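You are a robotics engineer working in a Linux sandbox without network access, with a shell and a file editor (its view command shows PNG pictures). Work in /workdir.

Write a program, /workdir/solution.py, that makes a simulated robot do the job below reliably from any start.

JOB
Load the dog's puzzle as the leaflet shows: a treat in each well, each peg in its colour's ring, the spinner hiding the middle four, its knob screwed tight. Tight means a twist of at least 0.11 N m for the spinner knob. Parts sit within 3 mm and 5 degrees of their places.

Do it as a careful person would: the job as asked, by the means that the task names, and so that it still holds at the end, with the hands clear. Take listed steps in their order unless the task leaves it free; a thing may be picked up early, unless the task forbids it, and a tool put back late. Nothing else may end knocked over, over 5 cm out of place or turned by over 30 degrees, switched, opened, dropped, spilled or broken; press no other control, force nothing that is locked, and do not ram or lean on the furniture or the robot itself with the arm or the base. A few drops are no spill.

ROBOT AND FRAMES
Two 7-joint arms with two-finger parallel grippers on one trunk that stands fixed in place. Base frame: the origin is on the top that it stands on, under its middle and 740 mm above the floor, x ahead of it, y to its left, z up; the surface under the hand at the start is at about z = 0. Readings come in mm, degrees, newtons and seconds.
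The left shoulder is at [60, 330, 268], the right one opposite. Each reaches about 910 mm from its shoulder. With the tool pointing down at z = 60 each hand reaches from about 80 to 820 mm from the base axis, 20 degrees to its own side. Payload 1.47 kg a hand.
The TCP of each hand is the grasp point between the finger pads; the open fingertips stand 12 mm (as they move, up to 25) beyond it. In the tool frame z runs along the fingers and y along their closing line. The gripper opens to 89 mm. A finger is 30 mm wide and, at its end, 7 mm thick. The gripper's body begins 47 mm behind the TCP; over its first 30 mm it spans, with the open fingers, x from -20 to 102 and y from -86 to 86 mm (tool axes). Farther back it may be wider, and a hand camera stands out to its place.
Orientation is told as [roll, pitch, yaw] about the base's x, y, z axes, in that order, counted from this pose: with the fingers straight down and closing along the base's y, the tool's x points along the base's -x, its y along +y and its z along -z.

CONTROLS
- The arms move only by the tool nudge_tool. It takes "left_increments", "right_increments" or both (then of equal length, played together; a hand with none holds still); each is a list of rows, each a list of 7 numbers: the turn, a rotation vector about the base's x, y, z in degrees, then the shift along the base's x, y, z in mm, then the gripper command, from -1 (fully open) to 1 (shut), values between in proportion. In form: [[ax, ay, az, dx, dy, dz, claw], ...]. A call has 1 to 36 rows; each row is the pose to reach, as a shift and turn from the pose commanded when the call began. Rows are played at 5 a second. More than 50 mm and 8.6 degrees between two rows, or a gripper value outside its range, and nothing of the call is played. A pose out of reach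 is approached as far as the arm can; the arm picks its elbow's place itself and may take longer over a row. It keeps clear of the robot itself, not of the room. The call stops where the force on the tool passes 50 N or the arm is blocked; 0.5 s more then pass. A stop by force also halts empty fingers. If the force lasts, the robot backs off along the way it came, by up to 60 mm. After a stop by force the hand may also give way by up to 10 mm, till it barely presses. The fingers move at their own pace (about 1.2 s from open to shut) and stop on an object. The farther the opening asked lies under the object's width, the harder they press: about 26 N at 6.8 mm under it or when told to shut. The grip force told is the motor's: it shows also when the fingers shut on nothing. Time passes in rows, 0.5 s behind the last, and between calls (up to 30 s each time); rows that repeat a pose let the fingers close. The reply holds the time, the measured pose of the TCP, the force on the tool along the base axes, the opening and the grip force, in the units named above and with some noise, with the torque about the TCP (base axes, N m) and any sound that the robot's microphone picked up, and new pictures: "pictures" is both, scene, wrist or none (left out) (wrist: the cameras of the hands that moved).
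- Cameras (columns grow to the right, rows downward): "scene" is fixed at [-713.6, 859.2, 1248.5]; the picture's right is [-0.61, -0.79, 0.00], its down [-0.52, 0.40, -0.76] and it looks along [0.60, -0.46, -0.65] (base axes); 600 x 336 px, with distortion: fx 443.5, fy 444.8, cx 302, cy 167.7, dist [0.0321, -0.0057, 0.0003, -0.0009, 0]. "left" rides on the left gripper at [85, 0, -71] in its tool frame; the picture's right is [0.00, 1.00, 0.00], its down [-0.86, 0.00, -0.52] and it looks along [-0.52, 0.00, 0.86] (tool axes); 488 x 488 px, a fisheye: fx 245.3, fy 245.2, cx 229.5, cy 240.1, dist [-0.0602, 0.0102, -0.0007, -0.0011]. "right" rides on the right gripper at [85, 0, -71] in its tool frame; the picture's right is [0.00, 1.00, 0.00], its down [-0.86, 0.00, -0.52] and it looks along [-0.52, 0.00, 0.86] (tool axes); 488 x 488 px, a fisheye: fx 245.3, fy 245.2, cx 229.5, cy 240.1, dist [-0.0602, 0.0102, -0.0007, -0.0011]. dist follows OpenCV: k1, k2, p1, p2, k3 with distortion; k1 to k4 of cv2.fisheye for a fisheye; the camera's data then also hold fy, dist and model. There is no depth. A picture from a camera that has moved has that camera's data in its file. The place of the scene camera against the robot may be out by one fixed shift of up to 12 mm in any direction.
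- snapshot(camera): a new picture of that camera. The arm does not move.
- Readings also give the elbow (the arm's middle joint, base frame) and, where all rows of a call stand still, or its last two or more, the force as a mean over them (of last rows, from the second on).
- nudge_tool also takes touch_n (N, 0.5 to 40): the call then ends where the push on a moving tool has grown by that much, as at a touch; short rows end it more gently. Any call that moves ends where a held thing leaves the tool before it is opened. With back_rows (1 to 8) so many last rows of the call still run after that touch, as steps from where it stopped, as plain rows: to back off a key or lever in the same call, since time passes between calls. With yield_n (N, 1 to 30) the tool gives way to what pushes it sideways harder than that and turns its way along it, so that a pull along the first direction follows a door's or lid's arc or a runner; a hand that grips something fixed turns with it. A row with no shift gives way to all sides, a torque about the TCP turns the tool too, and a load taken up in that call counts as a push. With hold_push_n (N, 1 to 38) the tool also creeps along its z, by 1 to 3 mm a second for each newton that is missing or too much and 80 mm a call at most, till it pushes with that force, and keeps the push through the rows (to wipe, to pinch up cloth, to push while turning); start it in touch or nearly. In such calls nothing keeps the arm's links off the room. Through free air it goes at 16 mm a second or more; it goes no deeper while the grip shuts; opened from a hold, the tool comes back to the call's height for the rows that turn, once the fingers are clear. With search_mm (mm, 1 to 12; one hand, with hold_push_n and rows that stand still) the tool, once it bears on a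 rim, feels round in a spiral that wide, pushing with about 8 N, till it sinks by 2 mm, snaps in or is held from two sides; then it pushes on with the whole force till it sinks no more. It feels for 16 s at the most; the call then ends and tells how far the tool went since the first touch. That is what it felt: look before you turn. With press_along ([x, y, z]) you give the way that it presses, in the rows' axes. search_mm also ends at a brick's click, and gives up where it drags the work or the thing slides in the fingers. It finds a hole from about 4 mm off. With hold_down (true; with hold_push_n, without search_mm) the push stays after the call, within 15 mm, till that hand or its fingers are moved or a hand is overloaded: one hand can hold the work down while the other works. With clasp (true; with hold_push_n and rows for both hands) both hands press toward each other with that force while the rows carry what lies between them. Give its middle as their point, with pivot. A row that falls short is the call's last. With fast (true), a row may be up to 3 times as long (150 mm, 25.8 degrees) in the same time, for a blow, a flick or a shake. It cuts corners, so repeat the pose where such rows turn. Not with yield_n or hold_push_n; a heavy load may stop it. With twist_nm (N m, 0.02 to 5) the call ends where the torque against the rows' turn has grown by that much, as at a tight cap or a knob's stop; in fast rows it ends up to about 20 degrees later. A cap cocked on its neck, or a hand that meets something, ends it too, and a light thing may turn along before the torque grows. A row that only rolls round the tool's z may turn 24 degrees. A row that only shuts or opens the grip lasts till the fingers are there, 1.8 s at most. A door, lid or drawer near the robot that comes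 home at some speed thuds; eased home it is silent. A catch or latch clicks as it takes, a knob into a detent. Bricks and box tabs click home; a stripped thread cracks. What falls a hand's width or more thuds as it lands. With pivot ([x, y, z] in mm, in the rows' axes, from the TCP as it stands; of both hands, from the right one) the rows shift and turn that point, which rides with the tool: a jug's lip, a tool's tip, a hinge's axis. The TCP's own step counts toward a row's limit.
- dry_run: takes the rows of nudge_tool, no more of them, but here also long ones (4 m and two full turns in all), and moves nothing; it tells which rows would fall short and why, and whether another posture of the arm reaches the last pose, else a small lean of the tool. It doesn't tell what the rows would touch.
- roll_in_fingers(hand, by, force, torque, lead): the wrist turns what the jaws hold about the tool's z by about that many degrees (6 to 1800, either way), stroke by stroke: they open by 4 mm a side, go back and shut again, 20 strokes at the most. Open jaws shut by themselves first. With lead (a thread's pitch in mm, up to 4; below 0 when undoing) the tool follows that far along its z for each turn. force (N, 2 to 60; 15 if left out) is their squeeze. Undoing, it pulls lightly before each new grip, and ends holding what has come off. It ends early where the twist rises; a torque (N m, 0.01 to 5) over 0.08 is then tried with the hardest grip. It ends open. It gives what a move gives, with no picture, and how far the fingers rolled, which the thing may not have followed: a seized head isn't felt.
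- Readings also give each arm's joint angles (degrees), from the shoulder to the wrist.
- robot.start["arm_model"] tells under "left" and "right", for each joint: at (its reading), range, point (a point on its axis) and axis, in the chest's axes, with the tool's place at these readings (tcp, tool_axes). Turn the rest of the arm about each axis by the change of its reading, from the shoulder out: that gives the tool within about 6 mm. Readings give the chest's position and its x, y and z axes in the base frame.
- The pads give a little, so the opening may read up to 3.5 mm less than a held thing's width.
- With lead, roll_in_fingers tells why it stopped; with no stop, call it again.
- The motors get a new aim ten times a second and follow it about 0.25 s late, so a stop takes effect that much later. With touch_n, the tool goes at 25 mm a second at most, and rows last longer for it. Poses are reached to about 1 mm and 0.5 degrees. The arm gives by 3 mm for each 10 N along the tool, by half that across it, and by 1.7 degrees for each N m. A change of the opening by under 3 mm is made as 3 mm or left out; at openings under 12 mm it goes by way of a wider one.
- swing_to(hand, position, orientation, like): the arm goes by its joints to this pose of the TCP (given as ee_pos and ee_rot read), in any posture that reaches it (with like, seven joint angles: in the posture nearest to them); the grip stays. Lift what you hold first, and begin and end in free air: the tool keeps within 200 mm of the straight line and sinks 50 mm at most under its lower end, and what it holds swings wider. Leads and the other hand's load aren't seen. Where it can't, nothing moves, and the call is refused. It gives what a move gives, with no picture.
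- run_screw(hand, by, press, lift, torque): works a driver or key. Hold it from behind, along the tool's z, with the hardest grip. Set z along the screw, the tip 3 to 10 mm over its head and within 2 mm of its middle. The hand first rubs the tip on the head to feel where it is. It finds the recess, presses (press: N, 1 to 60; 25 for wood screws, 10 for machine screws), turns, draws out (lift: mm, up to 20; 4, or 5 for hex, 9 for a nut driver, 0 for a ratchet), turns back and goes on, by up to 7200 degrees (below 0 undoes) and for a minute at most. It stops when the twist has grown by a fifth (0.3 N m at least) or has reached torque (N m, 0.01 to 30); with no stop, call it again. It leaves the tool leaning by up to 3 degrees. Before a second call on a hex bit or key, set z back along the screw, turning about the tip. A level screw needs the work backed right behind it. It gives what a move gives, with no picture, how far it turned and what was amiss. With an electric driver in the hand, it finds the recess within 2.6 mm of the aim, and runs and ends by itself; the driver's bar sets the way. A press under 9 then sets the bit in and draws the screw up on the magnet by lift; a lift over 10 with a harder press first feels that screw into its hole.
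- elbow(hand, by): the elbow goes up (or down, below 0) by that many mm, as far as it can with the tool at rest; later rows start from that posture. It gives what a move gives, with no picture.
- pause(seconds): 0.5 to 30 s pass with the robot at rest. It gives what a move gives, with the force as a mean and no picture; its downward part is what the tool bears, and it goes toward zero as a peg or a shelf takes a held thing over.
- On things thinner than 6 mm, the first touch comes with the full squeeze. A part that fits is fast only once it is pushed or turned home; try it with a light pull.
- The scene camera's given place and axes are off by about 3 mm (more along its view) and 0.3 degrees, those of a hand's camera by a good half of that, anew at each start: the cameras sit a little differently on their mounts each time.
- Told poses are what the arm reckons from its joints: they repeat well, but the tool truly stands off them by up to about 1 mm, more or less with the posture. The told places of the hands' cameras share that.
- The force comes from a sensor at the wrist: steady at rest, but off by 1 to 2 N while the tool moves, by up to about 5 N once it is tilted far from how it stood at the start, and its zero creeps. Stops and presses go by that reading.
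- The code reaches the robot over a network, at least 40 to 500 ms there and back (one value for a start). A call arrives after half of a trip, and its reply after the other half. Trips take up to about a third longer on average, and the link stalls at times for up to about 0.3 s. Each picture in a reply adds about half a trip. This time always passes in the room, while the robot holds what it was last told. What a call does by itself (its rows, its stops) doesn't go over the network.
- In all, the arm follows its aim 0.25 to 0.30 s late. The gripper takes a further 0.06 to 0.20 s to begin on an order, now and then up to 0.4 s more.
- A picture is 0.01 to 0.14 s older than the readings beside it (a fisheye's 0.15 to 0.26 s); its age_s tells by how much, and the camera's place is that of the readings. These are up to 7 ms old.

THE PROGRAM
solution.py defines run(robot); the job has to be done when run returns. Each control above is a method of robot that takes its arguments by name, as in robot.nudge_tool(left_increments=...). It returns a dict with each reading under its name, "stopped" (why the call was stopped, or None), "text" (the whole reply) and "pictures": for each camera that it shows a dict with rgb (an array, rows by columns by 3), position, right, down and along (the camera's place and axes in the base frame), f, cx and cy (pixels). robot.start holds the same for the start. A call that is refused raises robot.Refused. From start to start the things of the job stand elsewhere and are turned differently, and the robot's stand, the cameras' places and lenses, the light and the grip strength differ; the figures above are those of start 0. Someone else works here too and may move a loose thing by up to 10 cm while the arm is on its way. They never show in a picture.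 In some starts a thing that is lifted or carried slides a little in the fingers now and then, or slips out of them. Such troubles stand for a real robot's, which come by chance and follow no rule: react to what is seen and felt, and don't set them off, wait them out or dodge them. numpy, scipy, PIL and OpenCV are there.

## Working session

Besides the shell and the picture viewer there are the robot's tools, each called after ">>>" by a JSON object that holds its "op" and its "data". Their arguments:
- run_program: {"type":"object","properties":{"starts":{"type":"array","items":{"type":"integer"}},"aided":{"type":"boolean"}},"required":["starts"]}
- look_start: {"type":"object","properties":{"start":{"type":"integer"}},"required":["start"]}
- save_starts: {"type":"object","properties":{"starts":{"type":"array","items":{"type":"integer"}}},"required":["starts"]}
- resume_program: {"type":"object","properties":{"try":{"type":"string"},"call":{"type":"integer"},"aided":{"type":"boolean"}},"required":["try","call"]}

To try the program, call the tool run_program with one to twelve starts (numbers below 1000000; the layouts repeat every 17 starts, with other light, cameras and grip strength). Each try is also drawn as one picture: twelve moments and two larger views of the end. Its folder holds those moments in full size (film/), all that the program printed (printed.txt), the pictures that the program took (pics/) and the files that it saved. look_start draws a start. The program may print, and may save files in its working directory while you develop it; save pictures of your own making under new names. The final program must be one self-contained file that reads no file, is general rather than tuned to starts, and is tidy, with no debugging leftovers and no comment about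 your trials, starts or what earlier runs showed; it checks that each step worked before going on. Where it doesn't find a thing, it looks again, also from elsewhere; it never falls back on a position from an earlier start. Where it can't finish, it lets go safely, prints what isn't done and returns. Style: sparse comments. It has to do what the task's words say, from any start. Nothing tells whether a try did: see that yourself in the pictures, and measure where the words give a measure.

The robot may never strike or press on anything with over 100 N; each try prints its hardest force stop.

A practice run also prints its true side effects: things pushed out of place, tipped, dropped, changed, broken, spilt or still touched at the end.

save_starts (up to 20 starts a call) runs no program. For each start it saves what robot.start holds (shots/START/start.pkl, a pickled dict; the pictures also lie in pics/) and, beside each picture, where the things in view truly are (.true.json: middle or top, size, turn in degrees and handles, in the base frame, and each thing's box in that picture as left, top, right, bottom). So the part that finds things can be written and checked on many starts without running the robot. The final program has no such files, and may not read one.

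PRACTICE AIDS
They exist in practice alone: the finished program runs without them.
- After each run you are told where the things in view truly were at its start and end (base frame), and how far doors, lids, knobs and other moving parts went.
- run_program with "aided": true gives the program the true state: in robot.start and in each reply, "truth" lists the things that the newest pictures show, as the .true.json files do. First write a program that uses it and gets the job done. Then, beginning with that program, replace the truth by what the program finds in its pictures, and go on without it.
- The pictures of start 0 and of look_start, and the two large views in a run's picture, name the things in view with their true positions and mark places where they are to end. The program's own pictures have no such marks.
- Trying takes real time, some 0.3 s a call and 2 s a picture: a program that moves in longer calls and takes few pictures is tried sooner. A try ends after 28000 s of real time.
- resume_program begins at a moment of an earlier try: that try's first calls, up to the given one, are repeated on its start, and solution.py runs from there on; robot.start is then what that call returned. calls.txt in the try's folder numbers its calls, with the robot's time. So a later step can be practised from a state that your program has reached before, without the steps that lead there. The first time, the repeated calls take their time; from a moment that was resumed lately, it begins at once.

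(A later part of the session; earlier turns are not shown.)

```bash
cd /workdir; sed -n 1,330p src/a_vision.py
```

```text
"""Loads the dog puzzle in the leaflet's order: middle treats, spinner, knob, corner treats, pegs."""
import itertools

import cv2
import numpy as np
from scipy.spatial.transform import Rotation

# Lengths are in mm and angles in degrees. A pose is a 4 x 4 matrix; a part's origin is the middle of its foot.
BOARD_HALF = np.array([155.0, 95.0])
BOARD_TOP, LEDGE, PIT_FLOOR, POST_SHOULDER, POST_TOP = 36.0, 26.0, 7.0, 65.0, 77.0
TRAY_FLOOR = 4.0
SIGNS = np.array([(1, 1), (-1, 1), (-1, -1), (1, -1)])
MIDDLE_WELLS = SIGNS * 32.9
CORNER_WELLS = SIGNS * np.array([113.0, 52.0])
WELLS = np.vstack([MIDDLE_WELLS, CORNER_WELLS])
COLOURS = ('blue', 'green', 'yellow', 'red')
TABLE_RGB = np.array([112.0, 118.0, 126.0])
TOOL_DOWN = np.diag([-1.0, 1.0, -1.0])


def turn(axes, angles):
    return Rotation.from_euler(axes, angles, degrees=True).as_matrix()


def pose_of(position, rotation=np.eye(3)):
    pose = np.eye(4)
    pose[:3, :3], pose[:3, 3] = rotation, position
    return pose


def upright(xy, z, yaw=0.0):
    return pose_of([xy[0], xy[1], z], turn('z', yaw))


def apply(pose, points):
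    return np.asarray(points, float) @ pose[:3, :3].T + pose[:3, 3]


def yaw_of(pose):
    return np.degrees(np.arctan2(pose[1, 0], pose[0, 0]))


def lean_of(pose):
    return np.degrees(np.arccos(np.clip(pose[2, 2], -1, 1)))


def heading(angle):
    return np.stack([np.cos(np.radians(angle)), np.sin(np.radians(angle))], -1)


def wrap(angle, period=360.0):
    return (angle + period / 2) % period - period / 2


def apart(a, b):
    return float(np.hypot(a[0] - b[0], a[1] - b[1]))


def circle(radius, z, centre=(0, 0), n=48):
    return np.c_[centre + radius * heading(np.arange(n) * 360 / n), np.full(n, float(z))]


def lathe(profile, centre=(0, 0), n=48):
    return np.vstack([circle(r, z, centre, n) for r, z in profile])


def fingertip(opening):
    """How far the fingertips stand beyond the TCP; they swing on links."""
    return np.sqrt(55.0 ** 2 - (opening / 2 - 9.0) ** 2) - 30.0


class View:
    """A white-balanced picture of a hand camera, with colour masks."""

    def __init__(self, picture, mount, tool, opening):
        u, _, vt = np.linalg.svd(np.array([picture['right'], picture['down'], picture['along']], float))
        self.axes, self.told_eye = u @ vt, np.array(picture['position'], float)
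        self.focal = np.array([picture['f'], picture['fy']])
        self.middle = np.array([picture['cx'], picture['cy']])
        self.dist = np.array(picture['dist'], float)
        self.tool, self.opening = tool, opening
        self.set_mount(mount)
        rgb = cv2.GaussianBlur(picture['rgb'].astype(np.float32), (0, 0), 0.7)
        self.clear = self._clear_of_gripper(rgb.shape[:2])
        self.rgb = rgb * (TABLE_RGB / self._table_colour(rgb)).astype(np.float32)
        self.hue, self.sat, self.val = cv2.split(cv2.cvtColor(self.rgb, cv2.COLOR_RGB2HSV))
        self.hue = wrap(self.hue - 150) + 150
        # Where red is overexposed, only the ratio of green to blue tells wood from orange.
        self.burnt = (rgb[..., 0] > 246) * self.rgb[..., 1] / (self.rgb[..., 2] + 1)
        self.masks = {}

    def set_mount(self, mount):
        self.eye = self.told_eye + mount[:3] @ self.axes
        self.frame = Rotation.from_rotvec(mount[3:], degrees=True).as_matrix().T @ self.axes

    def _bend(self, angle):
        a2, k = angle * angle, self.dist
        return angle * (1 + a2 * (k[0] + a2 * (k[1] + a2 * (k[2] + a2 * k[3]))))

    def project(self, points):
        q = (np.asarray(points, float) - self.eye) @ self.frame.T
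        r = np.hypot(q[..., 0], q[..., 1]) + 1e-9
        return q[..., :2] * (self._bend(np.minimum(np.arctan2(r, q[..., 2]), 1.4)) / r)[..., None] * self.focal + self.middle

    def on_level(self, pixel, z):
        q = (np.asarray(pixel, float) - self.middle) / self.focal
        r = np.linalg.norm(q) + 1e-9
        angles = np.linspace(0, 1.4, 400)
        angle = np.interp(r, self._bend(angles), angles)
        ray = np.r_[q / r * np.sin(angle), np.cos(angle)] @ self.frame
        return self.eye + ray * (z - self.eye[2]) / min(ray[2], -1e-3)

    def _clear_of_gripper(self, size):
        rows, cols = np.indices(size)
        radius = np.hypot(cols - size[1] / 2, rows - size[0] / 2)
        clear = ((radius < 236) & (rows > 2) & (rows < self.middle[1] + 128)).astype(np.uint8)
        inner, tip = self.opening / 2 - 1.0, fingertip(self.opening)
        for side in (-1, 1):
            for block in ([(15.5, inner, inner + 10, tip + 1), (17, inner, inner + 16, tip - 40)],
                          [(19, inner + 4, inner + 26, tip - 28), (20, inner, inner + 46, -47)]):
                corners = [(sx * x, side * y, z) for x, y0, y1, z in block for y in (y0, y1) for sx in (-1, 1)]
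                hull = cv2.convexHull(self.project(apply(self.tool, corners)).round().astype(np.int32))
                cv2.fillConvexPoly(clear, hull, 0)
        return clear.astype(np.float32)

    def _table_colour(self, rgb):
        x, y = np.meshgrid(np.arange(90, 540, 8.0), np.arange(-450, 450, 8.0) + self.eye[1] * 0.7)
        pixels = self.project(np.stack([x, y, 0 * x], -1))
        colours = self.sample(rgb, pixels)[self.sample(self.clear, pixels) > 0.99]
        red, green, blue = colours.T
        grey = colours[(red < 1.18 * blue) & (red > 0.62 * blue) & (abs(2 * green - red - blue) < 0.2 * green) & (green > 45)]
        if len(grey) < 20:
            return TABLE_RGB
        return np.median(grey[grey[:, 1] <= np.percentile(grey[:, 1], 85)], 0)

    @staticmethod
    def sample(image, pixels):
        grid = pixels.astype(np.float32).reshape(-1, pixels.shape[-2], 2)
        values = cv2.remap(image, grid[..., 0], grid[..., 1], cv2.INTER_LINEAR, borderValue=0)
        return values.reshape(pixels.shape[:-1] + image.shape[2:])

    def mask(self, name):
        if name not in self.masks:
            self.masks[name] = self._classify(name).astype(np.float32)
        return self.masks[name]

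    def _classify(self, name):
        def band(hue, sat, val=(35, 999)):
            return np.logical_and.reduce([(c > lo) & (c < hi) for c, (lo, hi) in
                                          ((self.hue, hue), (self.sat, sat), (self.val, val))])
        if name == 'wood':
            woody = band((24, 38), (0.28, 0.59), (100, 999)) & (self.burnt == 0) | (self.burnt > 1.2) & (self.burnt < 1.56)
            return woody & (self.val > 0.72 * (np.percentile(self.val[woody], 65) if woody.any() else 0))
        if name == 'orange':
            return band((12, 28), (0.58, 2)) | band((14, 25), (0.5, 2), (130, 999)) | (self.burnt > 1.56) & (self.hue < 47)
        if name == 'table':
            return (self.rgb[..., 2] > 0.93 * self.rgb[..., 0]) & (self.sat < 0.3) & (self.val > 45)
        if name == 'bare':
            return (self.mask('table') > 0) & (self.val < 150)
        if name == 'dark':
            return ((self.sat < 0.36) | (self.val < 45)) & (self.val < 135)
        return band(*{'red': ((-20, 15), (0.4, 2)), 'yellow': ((36.5, 60), (0.5, 2)),
                      'green': ((75, 160), (0.24, 2)), 'blue': ((195, 235), (0.38, 2)),
                      'filling': ((-20, 22), (0.27, 0.75), (30, 185)), 'biscuit': ((-20, 44), (0.33, 2), (25, 999))}[name])

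    def share(self, name, points):
        """The share of the visible points that has this colour, and the share that is visible."""
        pixels = self.project(points)
        seen = self.sample(self.clear, pixels) > 0.99
        return (float(self.sample(self.mask(name), pixels)[seen].mean()) if seen.any() else 0.0), float(seen.mean())

    def blobs(self, name, least=12, thinnest=2):
        mask = cv2.morphologyEx((self.mask(name) * self.clear).astype(np.uint8), cv2.MORPH_OPEN, np.ones((thinnest, thinnest)))
        n, labels, stats, centres = cv2.connectedComponentsWithStats(mask, connectivity=4)
        return [(centres[i], labels == i) for i in range(1, n) if stats[i, cv2.CC_STAT_AREA] >= least]

    def cover(self, things, grow=0):
        """The pixels that these (shape, pose) pairs take up."""
        mask = np.zeros(self.clear.shape, np.uint8)
        for shape, pose in things:
            for lump in shape.lumps:
                hull = cv2.convexHull((self.project(apply(pose, lump)) * 16).round().astype(np.int32))
                cv2.fillConvexPoly(mask, hull, 1, shift=4)
        return cv2.dilate(mask, np.ones((2 * grow + 1,) * 2, np.uint8)) if grow else mask


class Shape:
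    """Convex lumps whose outline has one colour, and flat marks: (points, colour, whether it lies inside)."""

    def __init__(self, lumps=(), colour=None, marks=()):
        self.lumps, self.colour, self.marks = lumps, colour, marks
        self.height = max([lump[:, 2].max() for lump in lumps], default=0.0)

    def levels(self, pose):
        """The heights of its lowest and its highest point."""
        heights = apply(pose, np.vstack(self.lumps))[:, 2]
        return heights.min(), heights.max()

    def contours(self, view, pose):
        """Yields model points on visible edges, with their outward normals in the picture."""
        pixels = [view.project(apply(pose, lump)).astype(np.float32) for lump in self.lumps]
        orders = [cv2.convexHull(p, returnPoints=False).ravel() for p in pixels]
        for i, (lump, order) in enumerate(zip(self.lumps, orders)):
            loop = self._even(view, pose, lump[order])
            at, normals = self._normals(view, pose, loop)
            free = np.ones(len(loop), bool)
            for j in set(range(len(orders))) - {i}:
                hull = pixels[j][orders[j]]
                free &= [cv2.pointPolygonTest(hull, (float(x), float(y)), False) < 0 for x, y in at + 1.5 * normals]
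            yield loop[free], normals[free], self.colour, True
        for loop, colour, inside in self.marks:
            sight = (view.eye - apply(pose, loop[0])) @ pose[:3, 2] * np.sign(loop[0, 2] - self.height / 2)
            if sight > 0.33 * np.linalg.norm(view.eye - pose[:3, 3]) or not self.lumps:
                yield loop, self._normals(view, pose, loop)[1], colour, inside

    @staticmethod
    def _even(view, pose, loop):
        loop = np.vstack([loop, loop[:1]])
        run = np.r_[0, np.cumsum(np.linalg.norm(np.diff(view.project(apply(pose, loop)), axis=0), axis=1))]
        steps = np.linspace(0, run[-1], int(np.clip(run[-1] / 3, 16, 80)), endpoint=False)
        return np.stack([np.interp(steps, run, column) for column in loop.T], 1)

    @staticmethod
    def _normals(view, pose, loop):
        at = view.project(apply(pose, loop))
        along = np.roll(at, -1, 0) - np.roll(at, 1, 0)
        normals = np.stack([along[:, 1], -along[:, 0]], 1) / (np.linalg.norm(along, axis=1, keepdims=True) + 1e-9)
        return at, normals * np.sign(np.sum(normals * (at - at.mean(0))))


def board_shape(middle_open):
    corners = SIGNS * BOARD_HALF
    outline = np.vstack([np.linspace(a, b, 30, endpoint=False) for a, b in zip(corners, np.roll(corners, -1, 0))])
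    marks = [(np.c_[outline, np.full(len(outline), BOARD_TOP)], 'wood', True)]
    marks += [(circle(31.75, BOARD_TOP, c, 60), 'wood', False) for c in CORNER_WELLS]
    marks += [(circle(22.25, BOARD_TOP, c), 'wood', False) for c in MIDDLE_WELLS if middle_open]
    return Shape(marks=marks)


PEG_LUMPS = [lathe([(22, 0), (22.8, 1.2), (22.8, 15), (20, 18)]), lathe([(10.5, 18), (10.5, 34)]),
             lathe([(10.5, 32), (14.8, 36), (14.8, 47), (11, 51)])]
SHAPES = {colour: Shape(PEG_LUMPS, colour) for colour in COLOURS}
SHAPES['treat'] = Shape([lathe([(11, 0), (13, 2), (13, 13.5), (11, 16)])], 'biscuit',
                        [(circle(7.1, z, n=32), 'filling', True) for z in (0, 16)])
SHAPES['spinner'] = Shape([lathe([(26, 0), (26, 7.4)], c) for c in MIDDLE_WELLS] +
                          [lathe([(28, 0), (28, 7.4)]), lathe([(15.8, 6), (15.8, 26.5), (14.5, 27.5)])], 'orange')
SHAPES['knob'] = Shape([lathe([(14.3, 0), (14.3, 18)])] +
                       [lathe([(4.2, 1.8), (4.2, 16.4)], 12.4 * heading(45 * k), 16) for k in range(8)], 'dark')
SYMMETRY = {'spinner': 90, 'knob': 45}
# The height of each part's middle, and the leans from which the search for a fallen one starts.
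STRAY_GUESSES = {'treat': (8, (0, 45, 90)), 'knob': (9, (0, 45, 90)), 'spinner': (7, (0, 25, 50)),
                 **{colour: (21, (0, 35, 70, 105, 140)) for colour in COLOURS}}
POST = Shape([lathe([(6, BOARD_TOP), (6, POST_SHOULDER), (4, POST_TOP)], n=12)])


def find_edges(view, shape, pose, reach, hidden):
    """Model points, the edge pixel found near each, its normal, and how many points were in sight."""
    steps = np.arange(-reach - 2.5, reach + 2.6, 0.5)
    found, sought = [(np.zeros((0, 3)), np.zeros((0, 2)), np.zeros((0, 2)))], 0
    for points, normals, colour, inside in shape.contours(view, pose):
        if not len(points):
            continue
        at = view.project(apply(pose, points))
        line = at[:, None] + steps[None, :, None] * normals[:, None]
        rgb, mask = view.sample(view.rgb, line), view.sample(view.mask(colour), line)
        clear = view.sample(view.clear * (1 - hidden), line) > 0.99
        slope = np.linalg.norm(rgb[:, 6:-4] - rgb[:, 4:-6], axis=-1)
        slope = cv2.GaussianBlur(slope, (5, 1), 1.0)
        near, far = (mask[:, :-10], mask[:, 10:]) if inside else (mask[:, 10:], mask[:, :-10])
        if colour == 'dark':
            # The knob is as grey as the table, but its rim is darker than whatever lies beyond.
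            shade = view.sample(view.val, line)
            far = 1.2 - np.clip(8 * (1 - shade[:, 3:-7] / (shade[:, 8:-2] + 1)), 0, 1.2)
        score = slope * (0.05 + near) * (1.2 - far) * (clear[:, :-10] & clear[:, 10:])
        rows, best = np.arange(len(at)), score.argmax(1)
        good = score[rows, best] > 2.0
        for _ in range(3):
            best = np.clip(best, 1, slope.shape[1] - 2)
            best = best + np.stack([slope[rows, best + d] for d in (-1, 0, 1)]).argmax(0) - 1
        good &= (best > 0) & (best < slope.shape[1] - 1)
        best = np.clip(best, 1, slope.shape[1] - 2)
        a, b, c = (slope[rows, best + d] for d in (-1, 0, 1))
        shift = steps[best + 5] + 0.5 * np.clip((a - c) / (2 * np.minimum(a - 2 * b + c, -1e-6)), -1, 1)
        sight = clear[:, len(steps) // 2 - 5] & clear[:, len(steps) // 2 + 5]
        good &= sight
        sought += int(sight.sum())
        found.append((points[good], (at + shift[:, None] * normals)[good], normals[good]))
    return *(np.vstack(part) for part in zip(*found)), sought


def edge_misses(view, pose, edges):
    return np.sum((view.project(apply(pose, edges[0])) - edges[1]) * edges[2], axis=1)


def solve(misses, x, spread, scale, weights=1.0):
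    """Robust least squares; each unknown is drawn toward zero according to its spread."""
    for _ in range(4):
        r = misses(x)
        jacobian = np.stack([(misses(x + 1e-3 * e) - r) / 1e-3 for e in np.eye(len(x))], 1)
        weighted = jacobian.T * (weights / (1 + (r / scale) ** 2))
        x = x - np.linalg.solve(weighted @ jacobian + np.diag(spread ** -2.0), weighted @ r + x / spread ** 2)
    return x


def moved(pose, step, frame=np.eye(3), pivot=(0, 0, 0)):
    """The pose shifted by step[:3] and turned by step[3:] about its own point pivot, in the axes of frame."""
    centre = apply(pose, pivot)
    rotation = Rotation.from_rotvec(frame @ step[3:], degrees=True).as_matrix()
    return pose_of(centre - rotation @ centre + frame @ step[:3], rotation) @ pose


def fit(shape, pose, views, spread, reaches=(8, 5, 3, 2), others=(), frame=np.eye(3), pivot=(0, 0, 0), focus=None):
    """Draws a shape onto the pictures' edges. Gives its pose and the share of its visible outline that matched."""
    spread, step = np.maximum(np.array(spread, float), 1e-3), np.zeros(6)
    hidden = [view.cover(others, 3) for view in views]
    for reach in reaches:
        edges = [find_edges(v, shape, moved(pose, step, frame, pivot), reach, h) for v, h in zip(views, hidden)]
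        points = np.vstack([e[0] for e in edges])
        if len(points) < 10:
            return pose, 0.0

        def misses(x):
            at = moved(pose, x, frame, pivot)
            return np.concatenate([edge_misses(v, at, e) for v, e in zip(views, edges)])
        weights = 1.0 if focus is None else 0.1 + 1 / (1 + (np.linalg.norm(points[:, :2] - focus, axis=1) / 70) ** 4)
        step = solve(misses, step, spread, 0.3 * reach, weights)
    return moved(pose, step, frame, pivot), float(np.sum(abs(misses(step)) < 1.2) / max(sum(e[3] for e in edges), 25))


def best_of(fits):
```

```bash
cd /workdir; sed -n 330,562p src/a_vision.py; cat src/x_cock.py
```

```text
def best_of(fits):
    return max(fits, key=lambda result: result[1])


def spot_board(view, middle_open, others=()):
    """Finds the board anywhere in a picture, from pairs of its coloured rings. Gives its pose or None."""
    cell = 3.0
    x, y = np.meshgrid(np.arange(0, 720, cell), np.arange(-650, 650, cell))
    pixels = view.project(np.stack([x, y, np.full(x.shape, BOARD_TOP)], -1))
    radius = np.hypot(*np.meshgrid(*[np.arange(-14, 15) * cell] * 2))
    band, rim = ((abs(radius - r) < w).astype(np.float32) for r, w in ((28.5, 2.5), (37.5, 3)))
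    wood = cv2.filter2D(view.sample(view.mask('wood') * view.clear, pixels), -1, rim / rim.sum())
    rings = []
    for colour in COLOURS:
        score = cv2.filter2D(view.sample(view.mask(colour) * view.clear, pixels), -1, band / band.sum()) * wood
        best = np.unravel_index(score.argmax(), score.shape)
        if score[best] > 0.1:
            rings.append(np.array([x[best], y[best]]))
    face = np.array([(a, b, BOARD_TOP) for a in range(-140, 141, 20) for b in (-88, -70, 0, 70, 88) if abs(a) < 80 or abs(b) != 70])
    guesses = []
    for (a, b), (p, q) in itertools.product(itertools.combinations(rings, 2), itertools.permutations(CORNER_WELLS, 2)):
        if abs(apart(a, b) - apart(p, q)) < 10 and p[0] > 0:
            yaw = np.degrees(np.arctan2(*(b - a)[::-1]) - np.arctan2(*(q - p)[::-1]))
            pose = upright((a + b) / 2 - turn('z', yaw)[:2, :2] @ (p + q) / 2, 0, yaw)
            guesses.append((np.prod(view.share('wood', apply(pose, face))), pose))
    for _, pose in sorted(guesses, key=lambda guess: -guess[0])[:2]:
        pose, match = fit(board_shape(middle_open), pose, [view], (20, 20, 1, 0, 0, 10), others=others)
        if match > 0.55:
            return upright(pose[:2, 3], 0, yaw_of(pose))
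    return None


def ring_shares(view, board):
    """How much of each colour is seen in the ring round each corner well."""
    return np.array([[np.prod(view.share(colour, apply(board, circle(28.5, BOARD_TOP, well)))) for well in CORNER_WELLS]
                     for colour in COLOURS])


def calibrate(views, board, middle_open):
    """How the camera truly sits on its hand, from views of the board at different turns."""
    shape, nothing = board_shape(middle_open), np.zeros(views[0].clear.shape)
    spread = np.r_[2, 2, 2, 0.3, 0.3, 0.3, 9, 9, 3, np.full(3 * len(views), 0.04)]

    def poses(x):
        for view, slack in zip(views, x[9:].reshape(-1, 3)):
            view.set_mount(x[:6])
            yield view, moved(board, np.r_[slack + [x[6], x[7], 0], 0, 0, x[8]])
    x = np.zeros(len(spread))
    for reach in (10, 6, 3, 2):
        edges = [find_edges(view, shape, pose, reach, nothing) for view, pose in poses(x)]
        x = solve(lambda y: np.concatenate([edge_misses(*vp, e) for vp, e in zip(poses(y), edges)]), x, spread, 0.3 * reach)
    misses = [abs(edge_misses(*vp, e)) < 1 for vp, e in zip(poses(x), edges)]
    return x[:6], min(m.sum() / max(e[3], 50) for m, e in zip(misses, edges))


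def on_board(board, xy, margin=0.0):
    return bool(np.all(abs(apply(np.linalg.inv(board), [xy[0], xy[1], 0])[:2]) < BOARD_HALF + margin))


def in_workspace(xy):
    return 30 < xy[0] < 700 and abs(xy[1]) < 760


def spot_treats(view, board):
    """Poses of the loose treats that lie flat: on the board, or else at about the tray's height."""
    wells = [] if board is None else apply(board, np.c_[WELLS, np.zeros(8)])
    found = []
    for centre, blob in view.blobs('filling'):
        if any(apart(view.on_level(centre, PIT_FLOOR + 16), well) < 10 for well in wells):
            continue
        floor = BOARD_TOP if board is not None and on_board(board, view.on_level(centre, BOARD_TOP + 16)) else TRAY_FLOOR
        xy = view.on_level(centre, floor + 16)[:2]
        size = cv2.contourArea(view.project(circle(7.1, floor + 16, xy)).astype(np.float32))
        if not in_workspace(xy) or not 0.3 < blob.sum() / max(size, 1) < 1.7:
            continue
        (core_hue, core_val), (rim_hue, rim_val) = (
            [np.median(view.sample(image, view.project(circle(radius, floor + 16, xy)))) for image in (view.hue, view.val)]
            for radius in (2.5, 10))
        around = circle(26, floor + 8, xy)
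        alone = floor != TRAY_FLOOR or view.share('biscuit', around)[0] < 0.4 and (xy[0] < 480 or view.share('table', around)[0] > 0.5)
        if alone and core_hue < 19 and max(23, core_hue + 7) < rim_hue < 40 and core_val < 0.84 * rim_val:
            pose, match = fit(SHAPES['treat'], upright(xy, floor), [view], (4, 4, 0, 0, 0, 0), (4, 2))
            if match > 0.7:
                found.append(upright(pose[:2, 3], floor))
    return found


def flat_treat(view, well):
    """The pose of a treat in the well at this point if its filling is seen as a level circle, or else None."""
    shape = Shape(marks=SHAPES['treat'].marks[1:])
    pose, match = fit(shape, upright(well, PIT_FLOOR), [view], (4, 4, 0, 0, 0, 0))
    misses = edge_misses(view, pose, find_edges(view, shape, pose, 2, np.zeros(view.clear.shape)))
    level = match > 0.9 and misses.var() < 0.04 and -0.2 < misses.mean() < 0.4
    return pose if level and apart(pose[:2, 3], well) < 6.5 else None


def on_table(view, shape, pose):
    around = (view.cover([(shape, pose)], 7) - view.cover([(shape, pose)], 3)) * view.clear
    return np.sum(around * view.mask('table')) > 0.35 * around.sum()


def spot_part(view, kind):
    """Poses at which a peg or the spinner seems to stand on the table, the likeliest last."""
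    shape, found = SHAPES[kind], []
    period = SYMMETRY.get(kind)
    for centre, blob in view.blobs(shape.colour, 40):
        xy = view.on_level(centre, 7 if kind == 'spinner' else 0.42 * shape.height)[:2]
        if not in_workspace(xy):
            continue

        def seen(pose):
            return view.cover([(shape, pose)]) * view.clear > 0

        def overlap(pose):
            cover = seen(pose)
            return np.sum(cover & blob) / np.sum(cover | blob)
        if not 0.55 < blob.sum() / max(seen(upright(xy, 0)).sum(), 1) < 1.6:
            continue
        pose = max((upright(xy, 0, yaw) for yaw in (np.arange(0, period, period / 9) if period else [0])), key=overlap)
        pose, match = fit(shape, pose, [view], (15, 15, 0, 0, 0, 20 if period else 0))
        if match > 0.55 and overlap(pose) > 0.68 and on_table(view, shape, pose):
            found.append((match * overlap(pose), pose))
    return [pose for _, pose in sorted(found, key=lambda entry: entry[0])]


def spot_rounds(view, kind, floor):
    """(score, xy) of the places where something like a treat or the knob stands out all round from its ground."""
    cell, found = 2.0, []
    x, y = np.meshgrid(np.arange(20, 700, cell), np.arange(-450, 450, cell) + view.eye[1])
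    shade = np.where(view.clear[..., None] > 0, np.log(view.rgb + 8), np.nan).astype(np.float32)
    foot, top = (view.project(np.stack([x, y, np.full(x.shape, floor + z)], -1)) for z in (2, 16))
    levels, score = [view.sample(shade, pixels) for pixels in (foot, top)], 0
    for way in heading(np.arange(0, 360, 22.5)):
        def at(level, radius):
            return np.roll(level, -np.round(way * radius / cell).astype(int), (1, 0))
        if kind == 'knob':
            steps = [(at(level, 19.5) - at(level, 13.5)).mean(-1) / 0.15 for level in levels]
        else:
            steps = [np.linalg.norm(at(level, 17) - at(level, 7), axis=-1) / 0.2 - 1 for level in levels]
        beyond = (x - view.eye[0]) * way[0] + (y - view.eye[1]) * way[1] > 0
        score = score + np.nan_to_num(np.clip(np.where(beyond, steps[1], steps[0]), -1, 1)) / 16
    score = cv2.blur(score, (3, 3)) * cv2.erode(view.sample(view.mask(SHAPES[kind].colour) * view.clear, top), np.ones((5, 5)))
    while score.max() > 0.6 and len(found) < 25:
        best = np.unravel_index(score.argmax(), score.shape)
        found.append((score[best], np.array([x[best], y[best]])))
        score[np.hypot(x - x[best], y - y[best]) < 22] = 0
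    return found


def spot_knob(view):
    """Poses at which the knob seems to stand on the table, the likeliest last."""
    shape, found = SHAPES['knob'], []
    for score, xy in spot_rounds(view, 'knob', 0)[:4]:
        pose, match = best_of(fit(shape, upright(xy, 0, yaw), [view], (6, 6, 0, 0, 0, 15), (4, 3, 2)) for yaw in (0, 15, 30))
        if match + score > 1.42 and view.cover([(shape, pose)]).sum() > 100 and on_table(view, shape, pose):
            found.append((match * score, pose))
    return [pose for _, pose in sorted(found, key=lambda entry: entry[0])]


def stray_points(kind, views, board):
    """Points near which the middle of a fallen part may be."""
    points = []
    for view in views:
        if kind in ('treat', 'knob'):
            points += [np.r_[xy, floor + 10] for floor in (0, BOARD_TOP) for _, xy in spot_rounds(view, kind, floor)
                       if on_board(board, xy) == (floor > 0)]
            continue
        for centre, blob in view.blobs(SHAPES[kind].colour, 150, 9):
            ray, blur = np.array([view.on_level(centre, z) for z in range(5, 100, 3)]), 0.35 * np.sqrt(blob.sum())
            depth = sum(other.sample(cv2.GaussianBlur(other.mask(SHAPES[kind].colour), (0, 0), blur), other.project(ray))
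                        for other in views if other is not view)
            if np.max(depth) > 0.4:
                points.append(ray[np.argmax(depth)])
    groups = [[q for q in points if np.linalg.norm(q - p) < 14] for p in points if in_workspace(p)]
    distinct = []
    for point in (np.mean(group, 0) for group in sorted(groups, key=len, reverse=True) if len(group) > 1):
        if all(np.linalg.norm(point - other) > 14 for other in distinct):
            distinct.append(point)
    return distinct


def fit_stray(kind, point, views, others):
    """The pose of a part with its middle near this point, in any attitude, and how well it matches."""
    shape = SHAPES[kind]
    middle, leans = STRAY_GUESSES[kind]
    pivot, spin = np.array([0, 0, middle]), SYMMETRY.get(kind, 0)
    rotations = [turn('zyz', [twist, lean, azimuth]) for lean in leans for azimuth in range(0, 360 if lean % 180 else 1, 45)
                 for twist in range(0, spin or 1, 30)]
    spread = (10, 10, 10, 25, 25, 25)
    rough = [fit(shape, pose_of(point - r @ pivot, r), views, spread, (9, 5, 3), others, pivot=pivot) for r in rotations]
    return best_of(fit(shape, pose, views, spread, (5, 3, 2), others, pivot=pivot)
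                   for pose, _ in sorted(rough, key=lambda result: -result[1])[:4])


def can_rest(kind, pose, board):
    """Tells whether a part could lie so on the table or on the board, and stand out from it."""
    middle, (bottom, top) = apply(pose, [0, 0, STRAY_GUESSES[kind][0]]), SHAPES[kind].levels(pose)
    if kind not in ('treat', 'knob'):
        return bottom > -3
    if not on_board(board, middle):
        return -3 < bottom < TRAY_FLOOR + 3
    if min(apart(middle, well) for well in apply(board, np.c_[WELLS, np.zeros(8)])) < 12:
        return top > BOARD_TOP + 4 and bottom < LEDGE + 3
    return bottom > BOARD_TOP - 2.5 and abs(wrap(lean_of(pose), 90)) < 8


def find_stray(kind, views, board, others, columns):
    """The pose of a fallen part, or None. What stands in the (x, y, radius, top) columns is known."""
    points = [point for point in stray_points(kind, views, board)
              if kind not in ('treat', 'knob') or all(apart(point, c) > c[2] or point[2] > c[3] for c in columns)]
    fits = [fit_stray(kind, point, views, others) for point in points[:10]]
    pose, match = best_of([(None, 0)] + [(pose, match) for pose, match in fits if can_rest(kind, pose, board)])
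    if match < 0.71:
        return None
    if kind == 'treat' and lean_of(pose) > 90:
        pose = pose @ pose_of([0, 0, SHAPES[kind].height], turn('x', 180))
    return pose if lean_of(pose) > 6 else upright(pose[:2, 3], pose[2, 3], yaw_of(pose))


def find_in_well(views, well, others):
    """The pose of the treat that lies, leans or stands on edge in the well at this point, or None."""
    shape, pivot = SHAPES['treat'], np.array([0, 0, 8.0])
    flat, flat_match = fit(shape, upright(well, PIT_FLOOR), views, (4, 4, 0, 0, 0, 0), others=others)
    guesses = [pose_of(np.r_[well, PIT_FLOOR + 13.5] + turn('yz', [lean, azimuth]) @ [0, 0, shift - 8], turn('yz', [lean, azimuth]))
               for lean, shift in ((42, 0), (62, 0), (90, 0), (90, 6)) for azimuth in range(0, 360, 30)]
    pose, match = best_of(fit(shape, guess, views, (3, 3, 1, 10, 10, 10), (5, 3, 2), others, pivot=pivot) for guess in guesses)
    if flat_match > 0.5 and (flat_match > match - 0.05 or abs(pose[2, 2]) > 0.92):
        return upright(flat[:2, 3], PIT_FLOOR)
    # A treat on edge shows little outline, but catches more light than the bottom of the well.
    top = apply(pose, pivot) + [0, 0, 12]
    light = np.median([np.median(view.sample(view.val, view.project(circle(3, top[2], top[:2])))) /
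                       (np.median(view.sample(view.val, view.project(circle(36, BOARD_TOP, well)))) + 1) for view in views])
    return pose if match > 0.4 and match + light > 1.1 else None


# ---- practice harness: pegs are first let go on the rim of their rings
import random as _rnd
_ins0, _ph0, _work0, _ex0 = Puzzle.insert, Puzzle.press_home, Puzzle.work, Puzzle.examine
_done = set()
def _truth(xy, r=30):
    tr = next((R['truth'] for _, _, R in _Rec.me.log[::-1] if isinstance(R, dict) and 'truth' in R), [])
    tr = tr['things'] if isinstance(tr, dict) else tr
    return [((t['centre'] - np.r_[xy[:2], 0]).round().tolist(), t['tilt']) for t in tr if 'peg' in t['name'] and apart(t['centre'], xy) < r]
def _ins(self, spot, mouth, seat):
    if self.load in _done or self.load not in COLOURS: return _ins0(self, spot, mouth, seat)
    _done.add(self.load); d = _rnd.uniform(3, 10)
    self.lower(spot + d * heading(_rnd.uniform(0, 360)), mouth, 3)
    print(f'Retrying: HARNESS {self.load} let go {d:.1f} off')
def _ph(self, top):
    t = _truth(top); r = _ph0(self, top)
    print(f'Retrying: PRESS {r} {t}'); return r
def _examine(self, xy):
    _ex0(self, xy); s = self.stray
    print(f"Retrying: EXAMINED", None if s is None else ((apply(s, [0, 0, 25.5]) - np.r_[xy, 0]).round(1), round(lean_of(s))), _truth(xy))
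def _work(self):
    _rnd.seed(int(abs(self.robot.start['left_ee_pos'][0]) * 10) + SEED)
    self.put_treat = self.put_knob = self.square_spinner = lambda *a: None
    po = self.put_on
    self.put_on = lambda kind, *a: po(kind, *a) if kind in COLOURS else None
    return _work0(self)
Puzzle.insert, Puzzle.press_home, Puzzle.work, Puzzle.examine = _ins, _ph, _work, _examine
```

```bash
cd /workdir; cat src/b_arm.py; cat src/z_debug.py; ls runs | tail -12; cat dev/rp.py dev/show.py dev/seg.sh
```

```text
# A stance is [x, y, z, yaw, tilt] of the TCP; a positive tilt leans the wrist toward the camera's side.
TRAVEL_Z = 145.0
FULL_OPENING = 89.0
FREE_RADIUS = 260.0
UPPER_ARM, FOREARM = 298.0, 351.0
CAMERA_IN_TOOL = np.array([85.0, 0.0, -71.0])


class Trouble(Exception):
    """A step did not work."""


def tool_pose(stance):
    return pose_of(stance[:3], turn('yz', [-stance[4], stance[3]]) @ TOOL_DOWN)


def at_height(stance, z):
    return np.r_[stance[:2], z, stance[3:]]


def line(a, b, step=40.0, swing=8.0):
    count = int(max(np.linalg.norm((b - a)[:3]) / step, np.linalg.norm((b - a)[3:]) / swing)) + 1
    return list(np.linspace(a, b, count + 1)[1:])


def gripper_spheres(opening):
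    half, tip = opening / 2, fingertip(opening)
    pairs = [(11, half + 3.5, tip - 4, 4.5), (9, half + 6, tip - 22, 8), (6, half + 14, tip - 42, 14),
             (0, half + 24, -50, 18), (0, 25, -85, 38)]
    return np.array([(sx * x, sy * y, z, r) for x, y, z, r in pairs for sx, sy in SIGNS] +
                    [(-38, 0, -100, 17), (50, 0, -85, 16), (84, 0, -68, 20), (0, 0, -130, 42), (0, 0, -190, 48), (0, 0, -247, 50)])


class Arm:
    def __init__(self, robot, name):
        self.robot, self.name = robot, name
        self.side = 1 if name == 'left' else -1
        self.base = np.array([60.0, 330.0 * self.side])
        self.reply = robot.start
        self.aim = self.tool()
        self.asked_opening = FULL_OPENING
        self.mount, self.camera_shifts = np.zeros(6), []
        self.calibrated = self.parked = False

    def read(self, key):
        return np.array(self.reply[f'{self.name}_{key}'], float)

    def tool(self):
        return pose_of(self.read('ee_pos'), turn('xyz', self.read('ee_rot')) @ TOOL_DOWN)

    def bearing(self, xy):
        return np.degrees(np.arctan2(xy[1] - self.base[1], xy[0] - self.base[0]))

    def yaw_for(self, xy, roll):
        """The yaw at which the wrist is rolled this far (0 to 360) from the camera facing the arm's own foot."""
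        return self.bearing(xy) + self.side * roll

    def roll_of(self, stance):
        return self.side * (stance[3] - self.bearing(stance))

    def stance(self):
        yaw = np.degrees(np.arctan2(-self.aim[0, 1], self.aim[1, 1]))
        near = self.yaw_for(self.aim[:2, 3], self.read('joint angles')[6] + 180)
        return np.r_[self.aim[:3, 3], near + wrap(yaw - near), np.degrees(np.arcsin(-self.aim[2, 0]))]

    def wrist(self, stance):
        """About how far the wrist is from the shoulder at this stance, and how far the hand bends down from the forearm."""
        axis, outward = tool_pose(stance)[:3, 2], np.r_[heading(self.bearing(stance)), 0]
        across = outward - axis * (outward @ axis)
        span = stance[:3] - 247 * axis - 76 * across / np.linalg.norm(across) - np.r_[self.base, 268]
        reach = np.linalg.norm(span)
        forearm = np.arctan2(span[2], span @ outward) - np.arccos(np.clip((reach ** 2 + FOREARM ** 2 - UPPER_ARM ** 2) / (2 * reach * FOREARM), -1, 1))
        return reach, np.degrees(forearm - np.arctan2(axis[2], axis @ outward))

    def _rows(self, stances):
        claw = float(np.clip(1 - 2 * self.asked_opening / FULL_OPENING, -1, 1))
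        return {f'{self.name}_increments': [
            [*Rotation.from_matrix(pose[:3, :3] @ self.aim[:3, :3].T).as_rotvec(degrees=True).tolist(),
             *(pose[:3, 3] - self.aim[:3, 3]).tolist(), claw] for pose in map(tool_pose, stances)]}

    def take(self, reply):
        self.reply, self.parked = reply, False
        self.aim = self.tool()

    def play(self, stances, **options):
        """Plays the stances; tells whether the last one was reached."""
        for i in range(0, len(stances), 36):
            chunk = stances[i:i + 36]
            self.take(self.robot.nudge_tool(**self._rows(chunk), **options))
            goal = tool_pose(chunk[-1])
            miss = np.r_[self.aim[:3, 3] - goal[:3, 3],
                         Rotation.from_matrix(self.aim[:3, :3] @ goal[:3, :3].T).as_rotvec(degrees=True)]
            if self.reply['stopped'] or np.linalg.norm(miss[:3]) > 4 or np.linalg.norm(miss[3:]) > 3:
                return False
            # Rows count from the commanded pose, round which the reached one scatters.
            if np.linalg.norm(miss[:3]) < 1.5 and 'hold_push_n' not in options:
                self.aim = moved(goal, 0.25 * miss)
        return True

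    def move(self, goal, step=40.0, **options):
        return self.play(line(self.stance(), np.array(goal, float), step), **options)

    def rise(self):
        stance = self.stance()
        return stance[2] > TRAVEL_Z - 5 or self.move(at_height(stance, TRAVEL_Z), 25)

    def grip(self, opening):
        self.asked_opening = opening
        self.play([self.stance()] * 3)
        return float(self.read('opening'))

    def view(self):
        picture = self.reply['pictures'].get(self.name) or self.robot.snapshot(camera=self.name)['pictures'][self.name]
        # The told place of the camera lies off the tool's readings by a steady shift.
        self.camera_shifts.append(picture['position'] - apply(self.tool(), CAMERA_IN_TOOL))
        picture = {**picture, 'position': picture['position'] - np.median(self.camera_shifts, 0)}
        return View(picture, self.mount, self.tool(), float(self.read('opening')))

    def route(self, goal):
        """Stances up to travelling height, across, clear of the arm's own foot, and to above the goal."""
        start = self.stance()
        first, last = at_height(start, max(start[2], TRAVEL_Z)), at_height(goal, max(goal[2], TRAVEL_Z))
        if np.linalg.norm(last[:2] - first[:2]) < 25 and abs(last[3] - first[3]) < 25:
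            return line(start, first) + line(first, last)

        def outward(stance):
            if apart(stance, self.base) >= FREE_RADIUS:
                return np.r_[stance[:4], max(stance[4], 0)]
            return np.r_[self.base + FREE_RADIUS * heading(self.bearing(stance)), stance[2:4], 0]
        a, b = outward(first), outward(last)
        across = line(a, b, 34, 6.5)
        for share, stance in zip(np.linspace(0, 1, len(across) + 1)[1:], across):
            stance[:2] = outward(stance)[:2]
            stance[3] = self.yaw_for(stance, self.roll_of(a) + share * (self.roll_of(b) - self.roll_of(a)))
        stops = [start, first, a, *across, last]
        return [s for p, q in zip(stops, stops[1:]) if np.abs(q - p).max() > 0.01 for s in line(p, q)] or [last]

    def can_reach(self, stances):
        picks = np.unique(np.linspace(0, len(stances) - 1, 30).round().astype(int))
        try:
            return 'short' not in self.robot.dry_run(**self._rows([stances[i] for i in picks]))['text']
        except self.robot.Refused:
            return False

    def travel(self, goal):
        """Goes to above the goal."""
        path = self.route(goal)
        return self.play(path + [path[-1]])

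    def raise_elbow(self):
        if abs(self.read('joint angles')[2]) > 45 and apart(self.stance(), self.base) > 230 and self.rise():
            try:
                self.take(self.robot.elbow(hand=self.name, by=300))
            except self.robot.Refused:
                pass

    def lookout(self, x, y, z=260.0):
        xy = np.array([x, y * self.side])
        return np.r_[xy, z, self.yaw_for(xy, max(20.0, -self.side * self.bearing(xy))), 0]

    def park(self):
        if not self.parked:
            goal = self.lookout(320, 450)
            self.raise_elbow()
            self.parked = self.travel(goal)


import pickle as _pk, sys as _sys, traceback as _tb
np.set_printoptions(precision=2, suppress=True, linewidth=200)
class _Rec:
    n = 0
    def __init__(s, robot):
        s.r, s.log, s.Refused, s.start, s.n = robot, [('start', None, robot.start)], robot.Refused, robot.start, 0
    def __getattr__(s, name):
        def call(**k):
            s.n += 1; _Rec.n = s.n
            who = '<'.join(f.name for f in _tb.extract_stack()[-2:-8:-1] if f.name not in ('work', 'run', 'play', '<lambda>', 'attempt', '_run0'))
            try: R = getattr(s.r, name)(**k)
            except s.Refused as e:
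                s.log.append((name, k, str(e))); print(f'#{s.n} REFUSED', name, e); raise
            s.log.append((name, k, R))
            h = 'left' if 'left_increments' in k or k.get('hand') == 'left' or k.get('camera') == 'left' else 'right'
            o = {a: b for a, b in k.items() if 'incr' not in a and a != 'hand'}
            if name == 'dry_run':
                if 'short' in R['text']: print(f'#{s.n} dry', R['text'][:200])
            elif name != 'snapshot':
                ex = [f'{a}: {b}' for a, b in R.items() if not a.startswith(('left_', 'right_', 'chest', 'text', 'pictures', 'truth', 'stopped')) and a != 't' and 'allow' not in a]
                print(f"#{s.n} t{R['t']} {h[0]} {who} {o or ''} p{R[h+'_ee_pos']} r{R[h+'_ee_rot']} F{R[h+'_force']} T{R[h+'_ft_torque'][2]} w{R[h+'_opening']}/{R[h+'_gripper_force']} J3={R[h+'_joint angles'][2]}", (R['stopped'] or '')[:90], *ex)
            return R
        return call
_fit0, _cal0 = fit, calibrate
def fit(shape, pose, views, spread, *a, **k):
    p, m = _fit0(shape, pose, views, spread, *a, **k)
    who = _sys._getframe(1).f_code.co_name
    if who == '<genexpr>': who = _sys._getframe(3).f_code.co_name
    if not who.startswith(('spot_', 'fit_stray', 'find_in_well')):
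        nm = [n for n, s in SHAPES.items() if s is shape] or ['board']
        print(f'   fit {who} {nm[0]} {p[:3, 3]} yaw {yaw_of(p):.1f} lean {lean_of(p):.1f} d{k.get("frame", np.eye(3)).T @ (p[:3, 3] - pose[:3, 3])} m{m:.2f}')
    return p, m
_fs0 = fit_stray
def fit_stray(kind, point, views, others):
    p, m = _fs0(kind, point, views, others)
    print(f'   stray {kind} from {point} mid {apply(p, [0, 0, SHAPES[kind].height / 2])} lean {lean_of(p):.0f} low {SHAPES[kind].levels(p)[0]:.1f} m{m:.2f}')
    return p, m
def calibrate(*a):
    r = _cal0(*a); print('   calibrate', r); return r
_run0 = run
def run(robot):
    rec = _Rec.me = _Rec(robot)
    try: _run0(rec)
    except Exception: _tb.print_exc(file=_log); _ev.append('CRASH ' + _tb.format_exc()[-600:])
    finally:
        for n, k, R in rec.log:
            if isinstance(R, dict):
                for p in R.get('pictures', {}).values(): p['rgb'] = None
        _pk.dump(rec.log, open('log.pkl', 'wb'))
        _print0(*[e.replace('Retrying: ', '')[:110] for e in _ev if 'not in the fingers' not in e or 'PLAN' not in globals()], sep='\n'); _log.close()
_ev = []
_log = open('log.txt', 'w')
_print0 = print
def print(*a, **k):
    if a and isinstance(a[0], str) and a[0].startswith(('Retry', 'Not done', 'The puzzle')): _ev.append(f'#{_Rec.n} ' + ' '.join(map(str, a)))
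    k.pop('file', None); _print0(*a, **k, file=_log)
028_start50
028_start51
028_start52
028_start53
028_start54
029_start11
029_start44
029_start49
029_start7
030_start11
030_start2
030_start30
"""replay helper: views of see_held / measure calls of pegs"""
from lp import *
import re, pickle
np.set_printoptions(precision=2, suppress=True, linewidth=200)
def nums(s): return np.array([float(x) for x in re.findall(r'-?\d+\.?\d*(?:e-?\d+)?', s)])
def events(run):
    S=snaps(run); L=pickle.load(open(f'/workdir/runs/{run}/log.pkl','rb'))
    mounts={'left':np.zeros(6),'right':np.zeros(6)}; n=0; hand='left'; last=None; board=None
    for l in open(f'/workdir/runs/{run}/log.txt'):
        m=re.match(r'#(\d+) t\S+ (\w)',l)
        if m:
            n=int(m.group(1)); hand={'l':'left','r':'right'}[m.group(2)]
            if 'lower' in l and 'insert' in l: yield ('lower',None,n,None,nums(re.search(r' p\[(.*?)\]',l).group(1)),None,None)
            continue
        if l.strip().startswith('calibrate'): mounts[hand]=nums(l)[:6]; continue
        m=re.match(r'\s+fit (\w+) (\w+) \[(.*?)\] yaw (\S+) lean (\S+) d.* m(\S+)',l)
        if not m: continue
        if m.group(1)=='refine': board=V.upright(nums(m.group(3))[:2],0,float(m.group(4)))
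        if m.group(1) in('see_held','measure') and m.group(2) in V.COLOURS and last!=(n,m.group(1)):
            last=(n,m.group(1)); k=min(c for c in S if c>n); R=L[n][2]
            J=json.load(open(S[k].replace('.png','.json'))); J['rgb']=np.array(Image.open(S[k]).convert('RGB'))
            tool=V.pose_of(R[hand+'_ee_pos'],V.turn('xyz',R[hand+'_ee_rot'])@V.TOOL_DOWN)
            J['position']=V.apply(tool,[85,0,-71])+[0,0,{'left':-0.1,'right':-0.5}[hand]]
            yield (m.group(1),m.group(2),k,V.View(J,mounts[hand],tool,R[hand+'_opening']),nums(m.group(3)),float(m.group(5)),board)
"""usage: show.py run call call ... -> /tmp/m.png"""
from lp import *
S=snaps(sys.argv[1]); ns=[min(S,key=lambda k:abs(k-int(a))) for a in sys.argv[2:]]
ims=[]
for n in ns:
    im=np.array(Image.open(S[n]).convert('RGB')); cv2.putText(im,f'#{n}',(4,18),0,.6,(255,255,0),2); ims.append(im)
mont(ims,min(len(ims),3 if len(ims)<7 else 4),'/tmp/m.png',1 if len(ims)>2 else 1.6)
#!/bin/bash
# seg.sh RUN from to [width] : log lines between two call numbers, without the board fits
awk -v a=$2 -v b=$3 '/^#[0-9]+ /{n=substr($1,2)+0} n>=a && n<=b' runs/$1/log.txt | grep -v "refine board\|raise_elbow" | sed 's/<pick<fetch<bring//; s/<put_on//; s/<put_peg//; s/<_work//; s/stopped in row/STOP/' | cut -c1-${4:-170}
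```

```bash
cd /workdir; sed -n 425,462p src/c_task.py; for r in runs/030*; do echo $r; ls $r | head -20; grep -n -E "HARNESS|PRESS|EXAMINED" $r/printed.txt | head -30 | cut -c1-170; done
```

```text
    # Putting a part in its place

    def bring(self, kind, spot, hover, seat):
        """Fetches a part, and centres it with its foot at the height hover over its place on the board."""
        self.fetch(kind, self.site(spot))
        arm = self.arm
        for _ in range(4):
            point, options = self.site(spot), []
            for roll in range(20, 341, 10):
                stance = self.fitting_stance(spot, seat, arm.yaw_for(point, roll))
                blind = 0.03 * apart(apply(tool_pose(stance), CAMERA_IN_TOOL), self.board[:2, 3])
                unwound = 0.1 * abs(roll - 180 - 140 * arm.side) * (kind == 'knob')
                options.append((self.strain(arm, stance) + self.crowding(stance, GRIPS[kind][0] + 12, point, True) + blind + unwound,
                                arm, stance))
            self.approach(options)
            if not self.see_board(self.see_held()):
                self.survey(lambda: self.see_board(arm.view()), [arm])
            elif apart(point, self.site(spot)) < 15:
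                return self.align(spot, hover)
        raise Trouble('the board keeps moving')

    def align(self, spot, z):
        """Centres the part over its place with its foot at this height, by what the camera sees of both."""
        arm = self.arm
        for _ in range(4):
            stance = self.fitting_stance(spot, z, arm.stance()[3])
            arm.play(line(arm.stance(), stance, 20) + [stance])
            if not self.see_board(self.see_held(), spot):
                raise Trouble('the board is not in sight')
            miss = self.fitting_stance(spot, z, arm.stance()[3]) - arm.stance()
            if np.linalg.norm(miss[:3]) < 2.5 and np.linalg.norm(miss[3:]) < 3:
                return
            if np.linalg.norm(miss[:2]) > 15:
                break
        raise Trouble('it does not come over its place')

    def lower(self, spot, z, force):
runs/030_start11
calls.txt
film
film.png
log.pkl
log.txt
pics
printed.txt
solution.py
1:#36 HARNESS blue let go 6.6 off
2:#43 PRESS False [([-0.0, 0.0, 55.0], 19)]
4:#50 EXAMINED None [([-1.0, 1.0, 55.0], 19)]
5:#89 EXAMINED None []
6:#95 EXAMINED None []
7:#102 EXAMINED None []
8:#119 EXAMINED None []
9:#128 EXAMINED None []
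10:#137 EXAMINED None []
11:#145 EXAMINED None [([-10.0, 19.0, 26.0], 0)]
12:#151 EXAMINED None []
13:#159 EXAMINED None []
14:#167 EXAMINED None []
15:#176 EXAMINED None []
16:#184 EXAMINED None []
17:#192 EXAMINED None []
18:#200 EXAMINED (array([-176.5,  129. ,   55.6]), 17) []
20:#216 EXAMINED None [([2.0, 3.0, 55.0], 19)]
21:#260 EXAMINED None []
22:#267 EXAMINED None []
23:#273 EXAMINED None []
24:#281 EXAMINED None []
25:#291 EXAMINED None []
26:#300 EXAMINED None []
27:#308 EXAMINED None [([-10.0, 19.0, 26.0], 0)]
28:#314 EXAMINED None []
29:#323 EXAMINED None []
30:#331 EXAMINED None []
31:#339 EXAMINED None []
32:#347 EXAMINED None []
runs/030_start2
calls.txt
film
film.png
log.pkl
log.txt
pics
printed.txt
solution.py
1:#28 HARNESS blue let go 9.7 off
3:#38 EXAMINED (array([-12.3, -19.9,  45.9]), 74) [([-12.0, -20.0, 46.0], 73)]
4:#60 EXAMINED None [([-3.0, -4.0, 26.0], 0)]
5:#84 PRESS True [([1.0, 0.0, 52.0], 0)]
6:#100 HARNESS green let go 9.0 off
8:#119 EXAMINED None [([19.0, -14.0, 46.0], 73)]
9:#155 EXAMINED None []
10:#161 EXAMINED None []
11:#168 EXAMINED (array([-169.6,  -23. ,   45.7]), 73) []
12:#192 EXAMINED None [([0.0, 1.0, 26.0], 0)]
13:#215 PRESS True [([0.0, 1.0, 52.0], 0)]
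14:#232 HARNESS yellow let go 5.2 off
15:#239 PRESS False [([2.0, 3.0, 56.0], 19)]
17:#246 EXAMINED None [([2.0, 5.0, 56.0], 19)]
18:#282 EXAMINED None [([13.0, -16.0, 56.0], 19)]
19:#288 EXAMINED None []
20:#295 EXAMINED None []
21:#303 EXAMINED None []
22:#312 EXAMINED None []
23:#320 EXAMINED None []
24:#328 EXAMINED None []
25:#334 EXAMINED None []
26:#342 EXAMINED None []
27:#349 EXAMINED None []
28:#357 EXAMINED None []
29:#365 EXAMINED None []
30:#373 EXAMINED None []
31:#382 EXAMINED None []
32:#388 EXAMINED None []
33:#394 EXAMINED None []
runs/030_start30
calls.txt
film
film.png
log.pkl
log.txt
pics
printed.txt
solution.py
1:#49 HARNESS blue let go 3.1 off
3:#60 EXAMINED None [([-7.0, 3.0, 56.0], 22)]
4:#104 EXAMINED None []
5:#110 EXAMINED None []
6:#116 EXAMINED None []
7:#124 EXAMINED None []
8:#132 EXAMINED None []
9:#140 EXAMINED None []
10:#148 EXAMINED None []
11:#154 EXAMINED None []
12:#161 EXAMINED None []
13:#169 EXAMINED None []
14:#178 EXAMINED None []
15:#186 EXAMINED None []
16:#194 EXAMINED None []
17:#203 EXAMINED None []
18:#210 EXAMINED None []
19:#217 EXAMINED None []
20:#226 EXAMINED None []
21:#230 EXAMINED None []
22:#235 EXAMINED None []
23:#241 EXAMINED None []
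24:#250 EXAMINED None []
26:#257 EXAMINED None []
27:#293 EXAMINED None []
28:#299 EXAMINED None []
29:#306 EXAMINED None []
30:#315 EXAMINED None []
31:#324 EXAMINED None []
32:#332 EXAMINED None []
```

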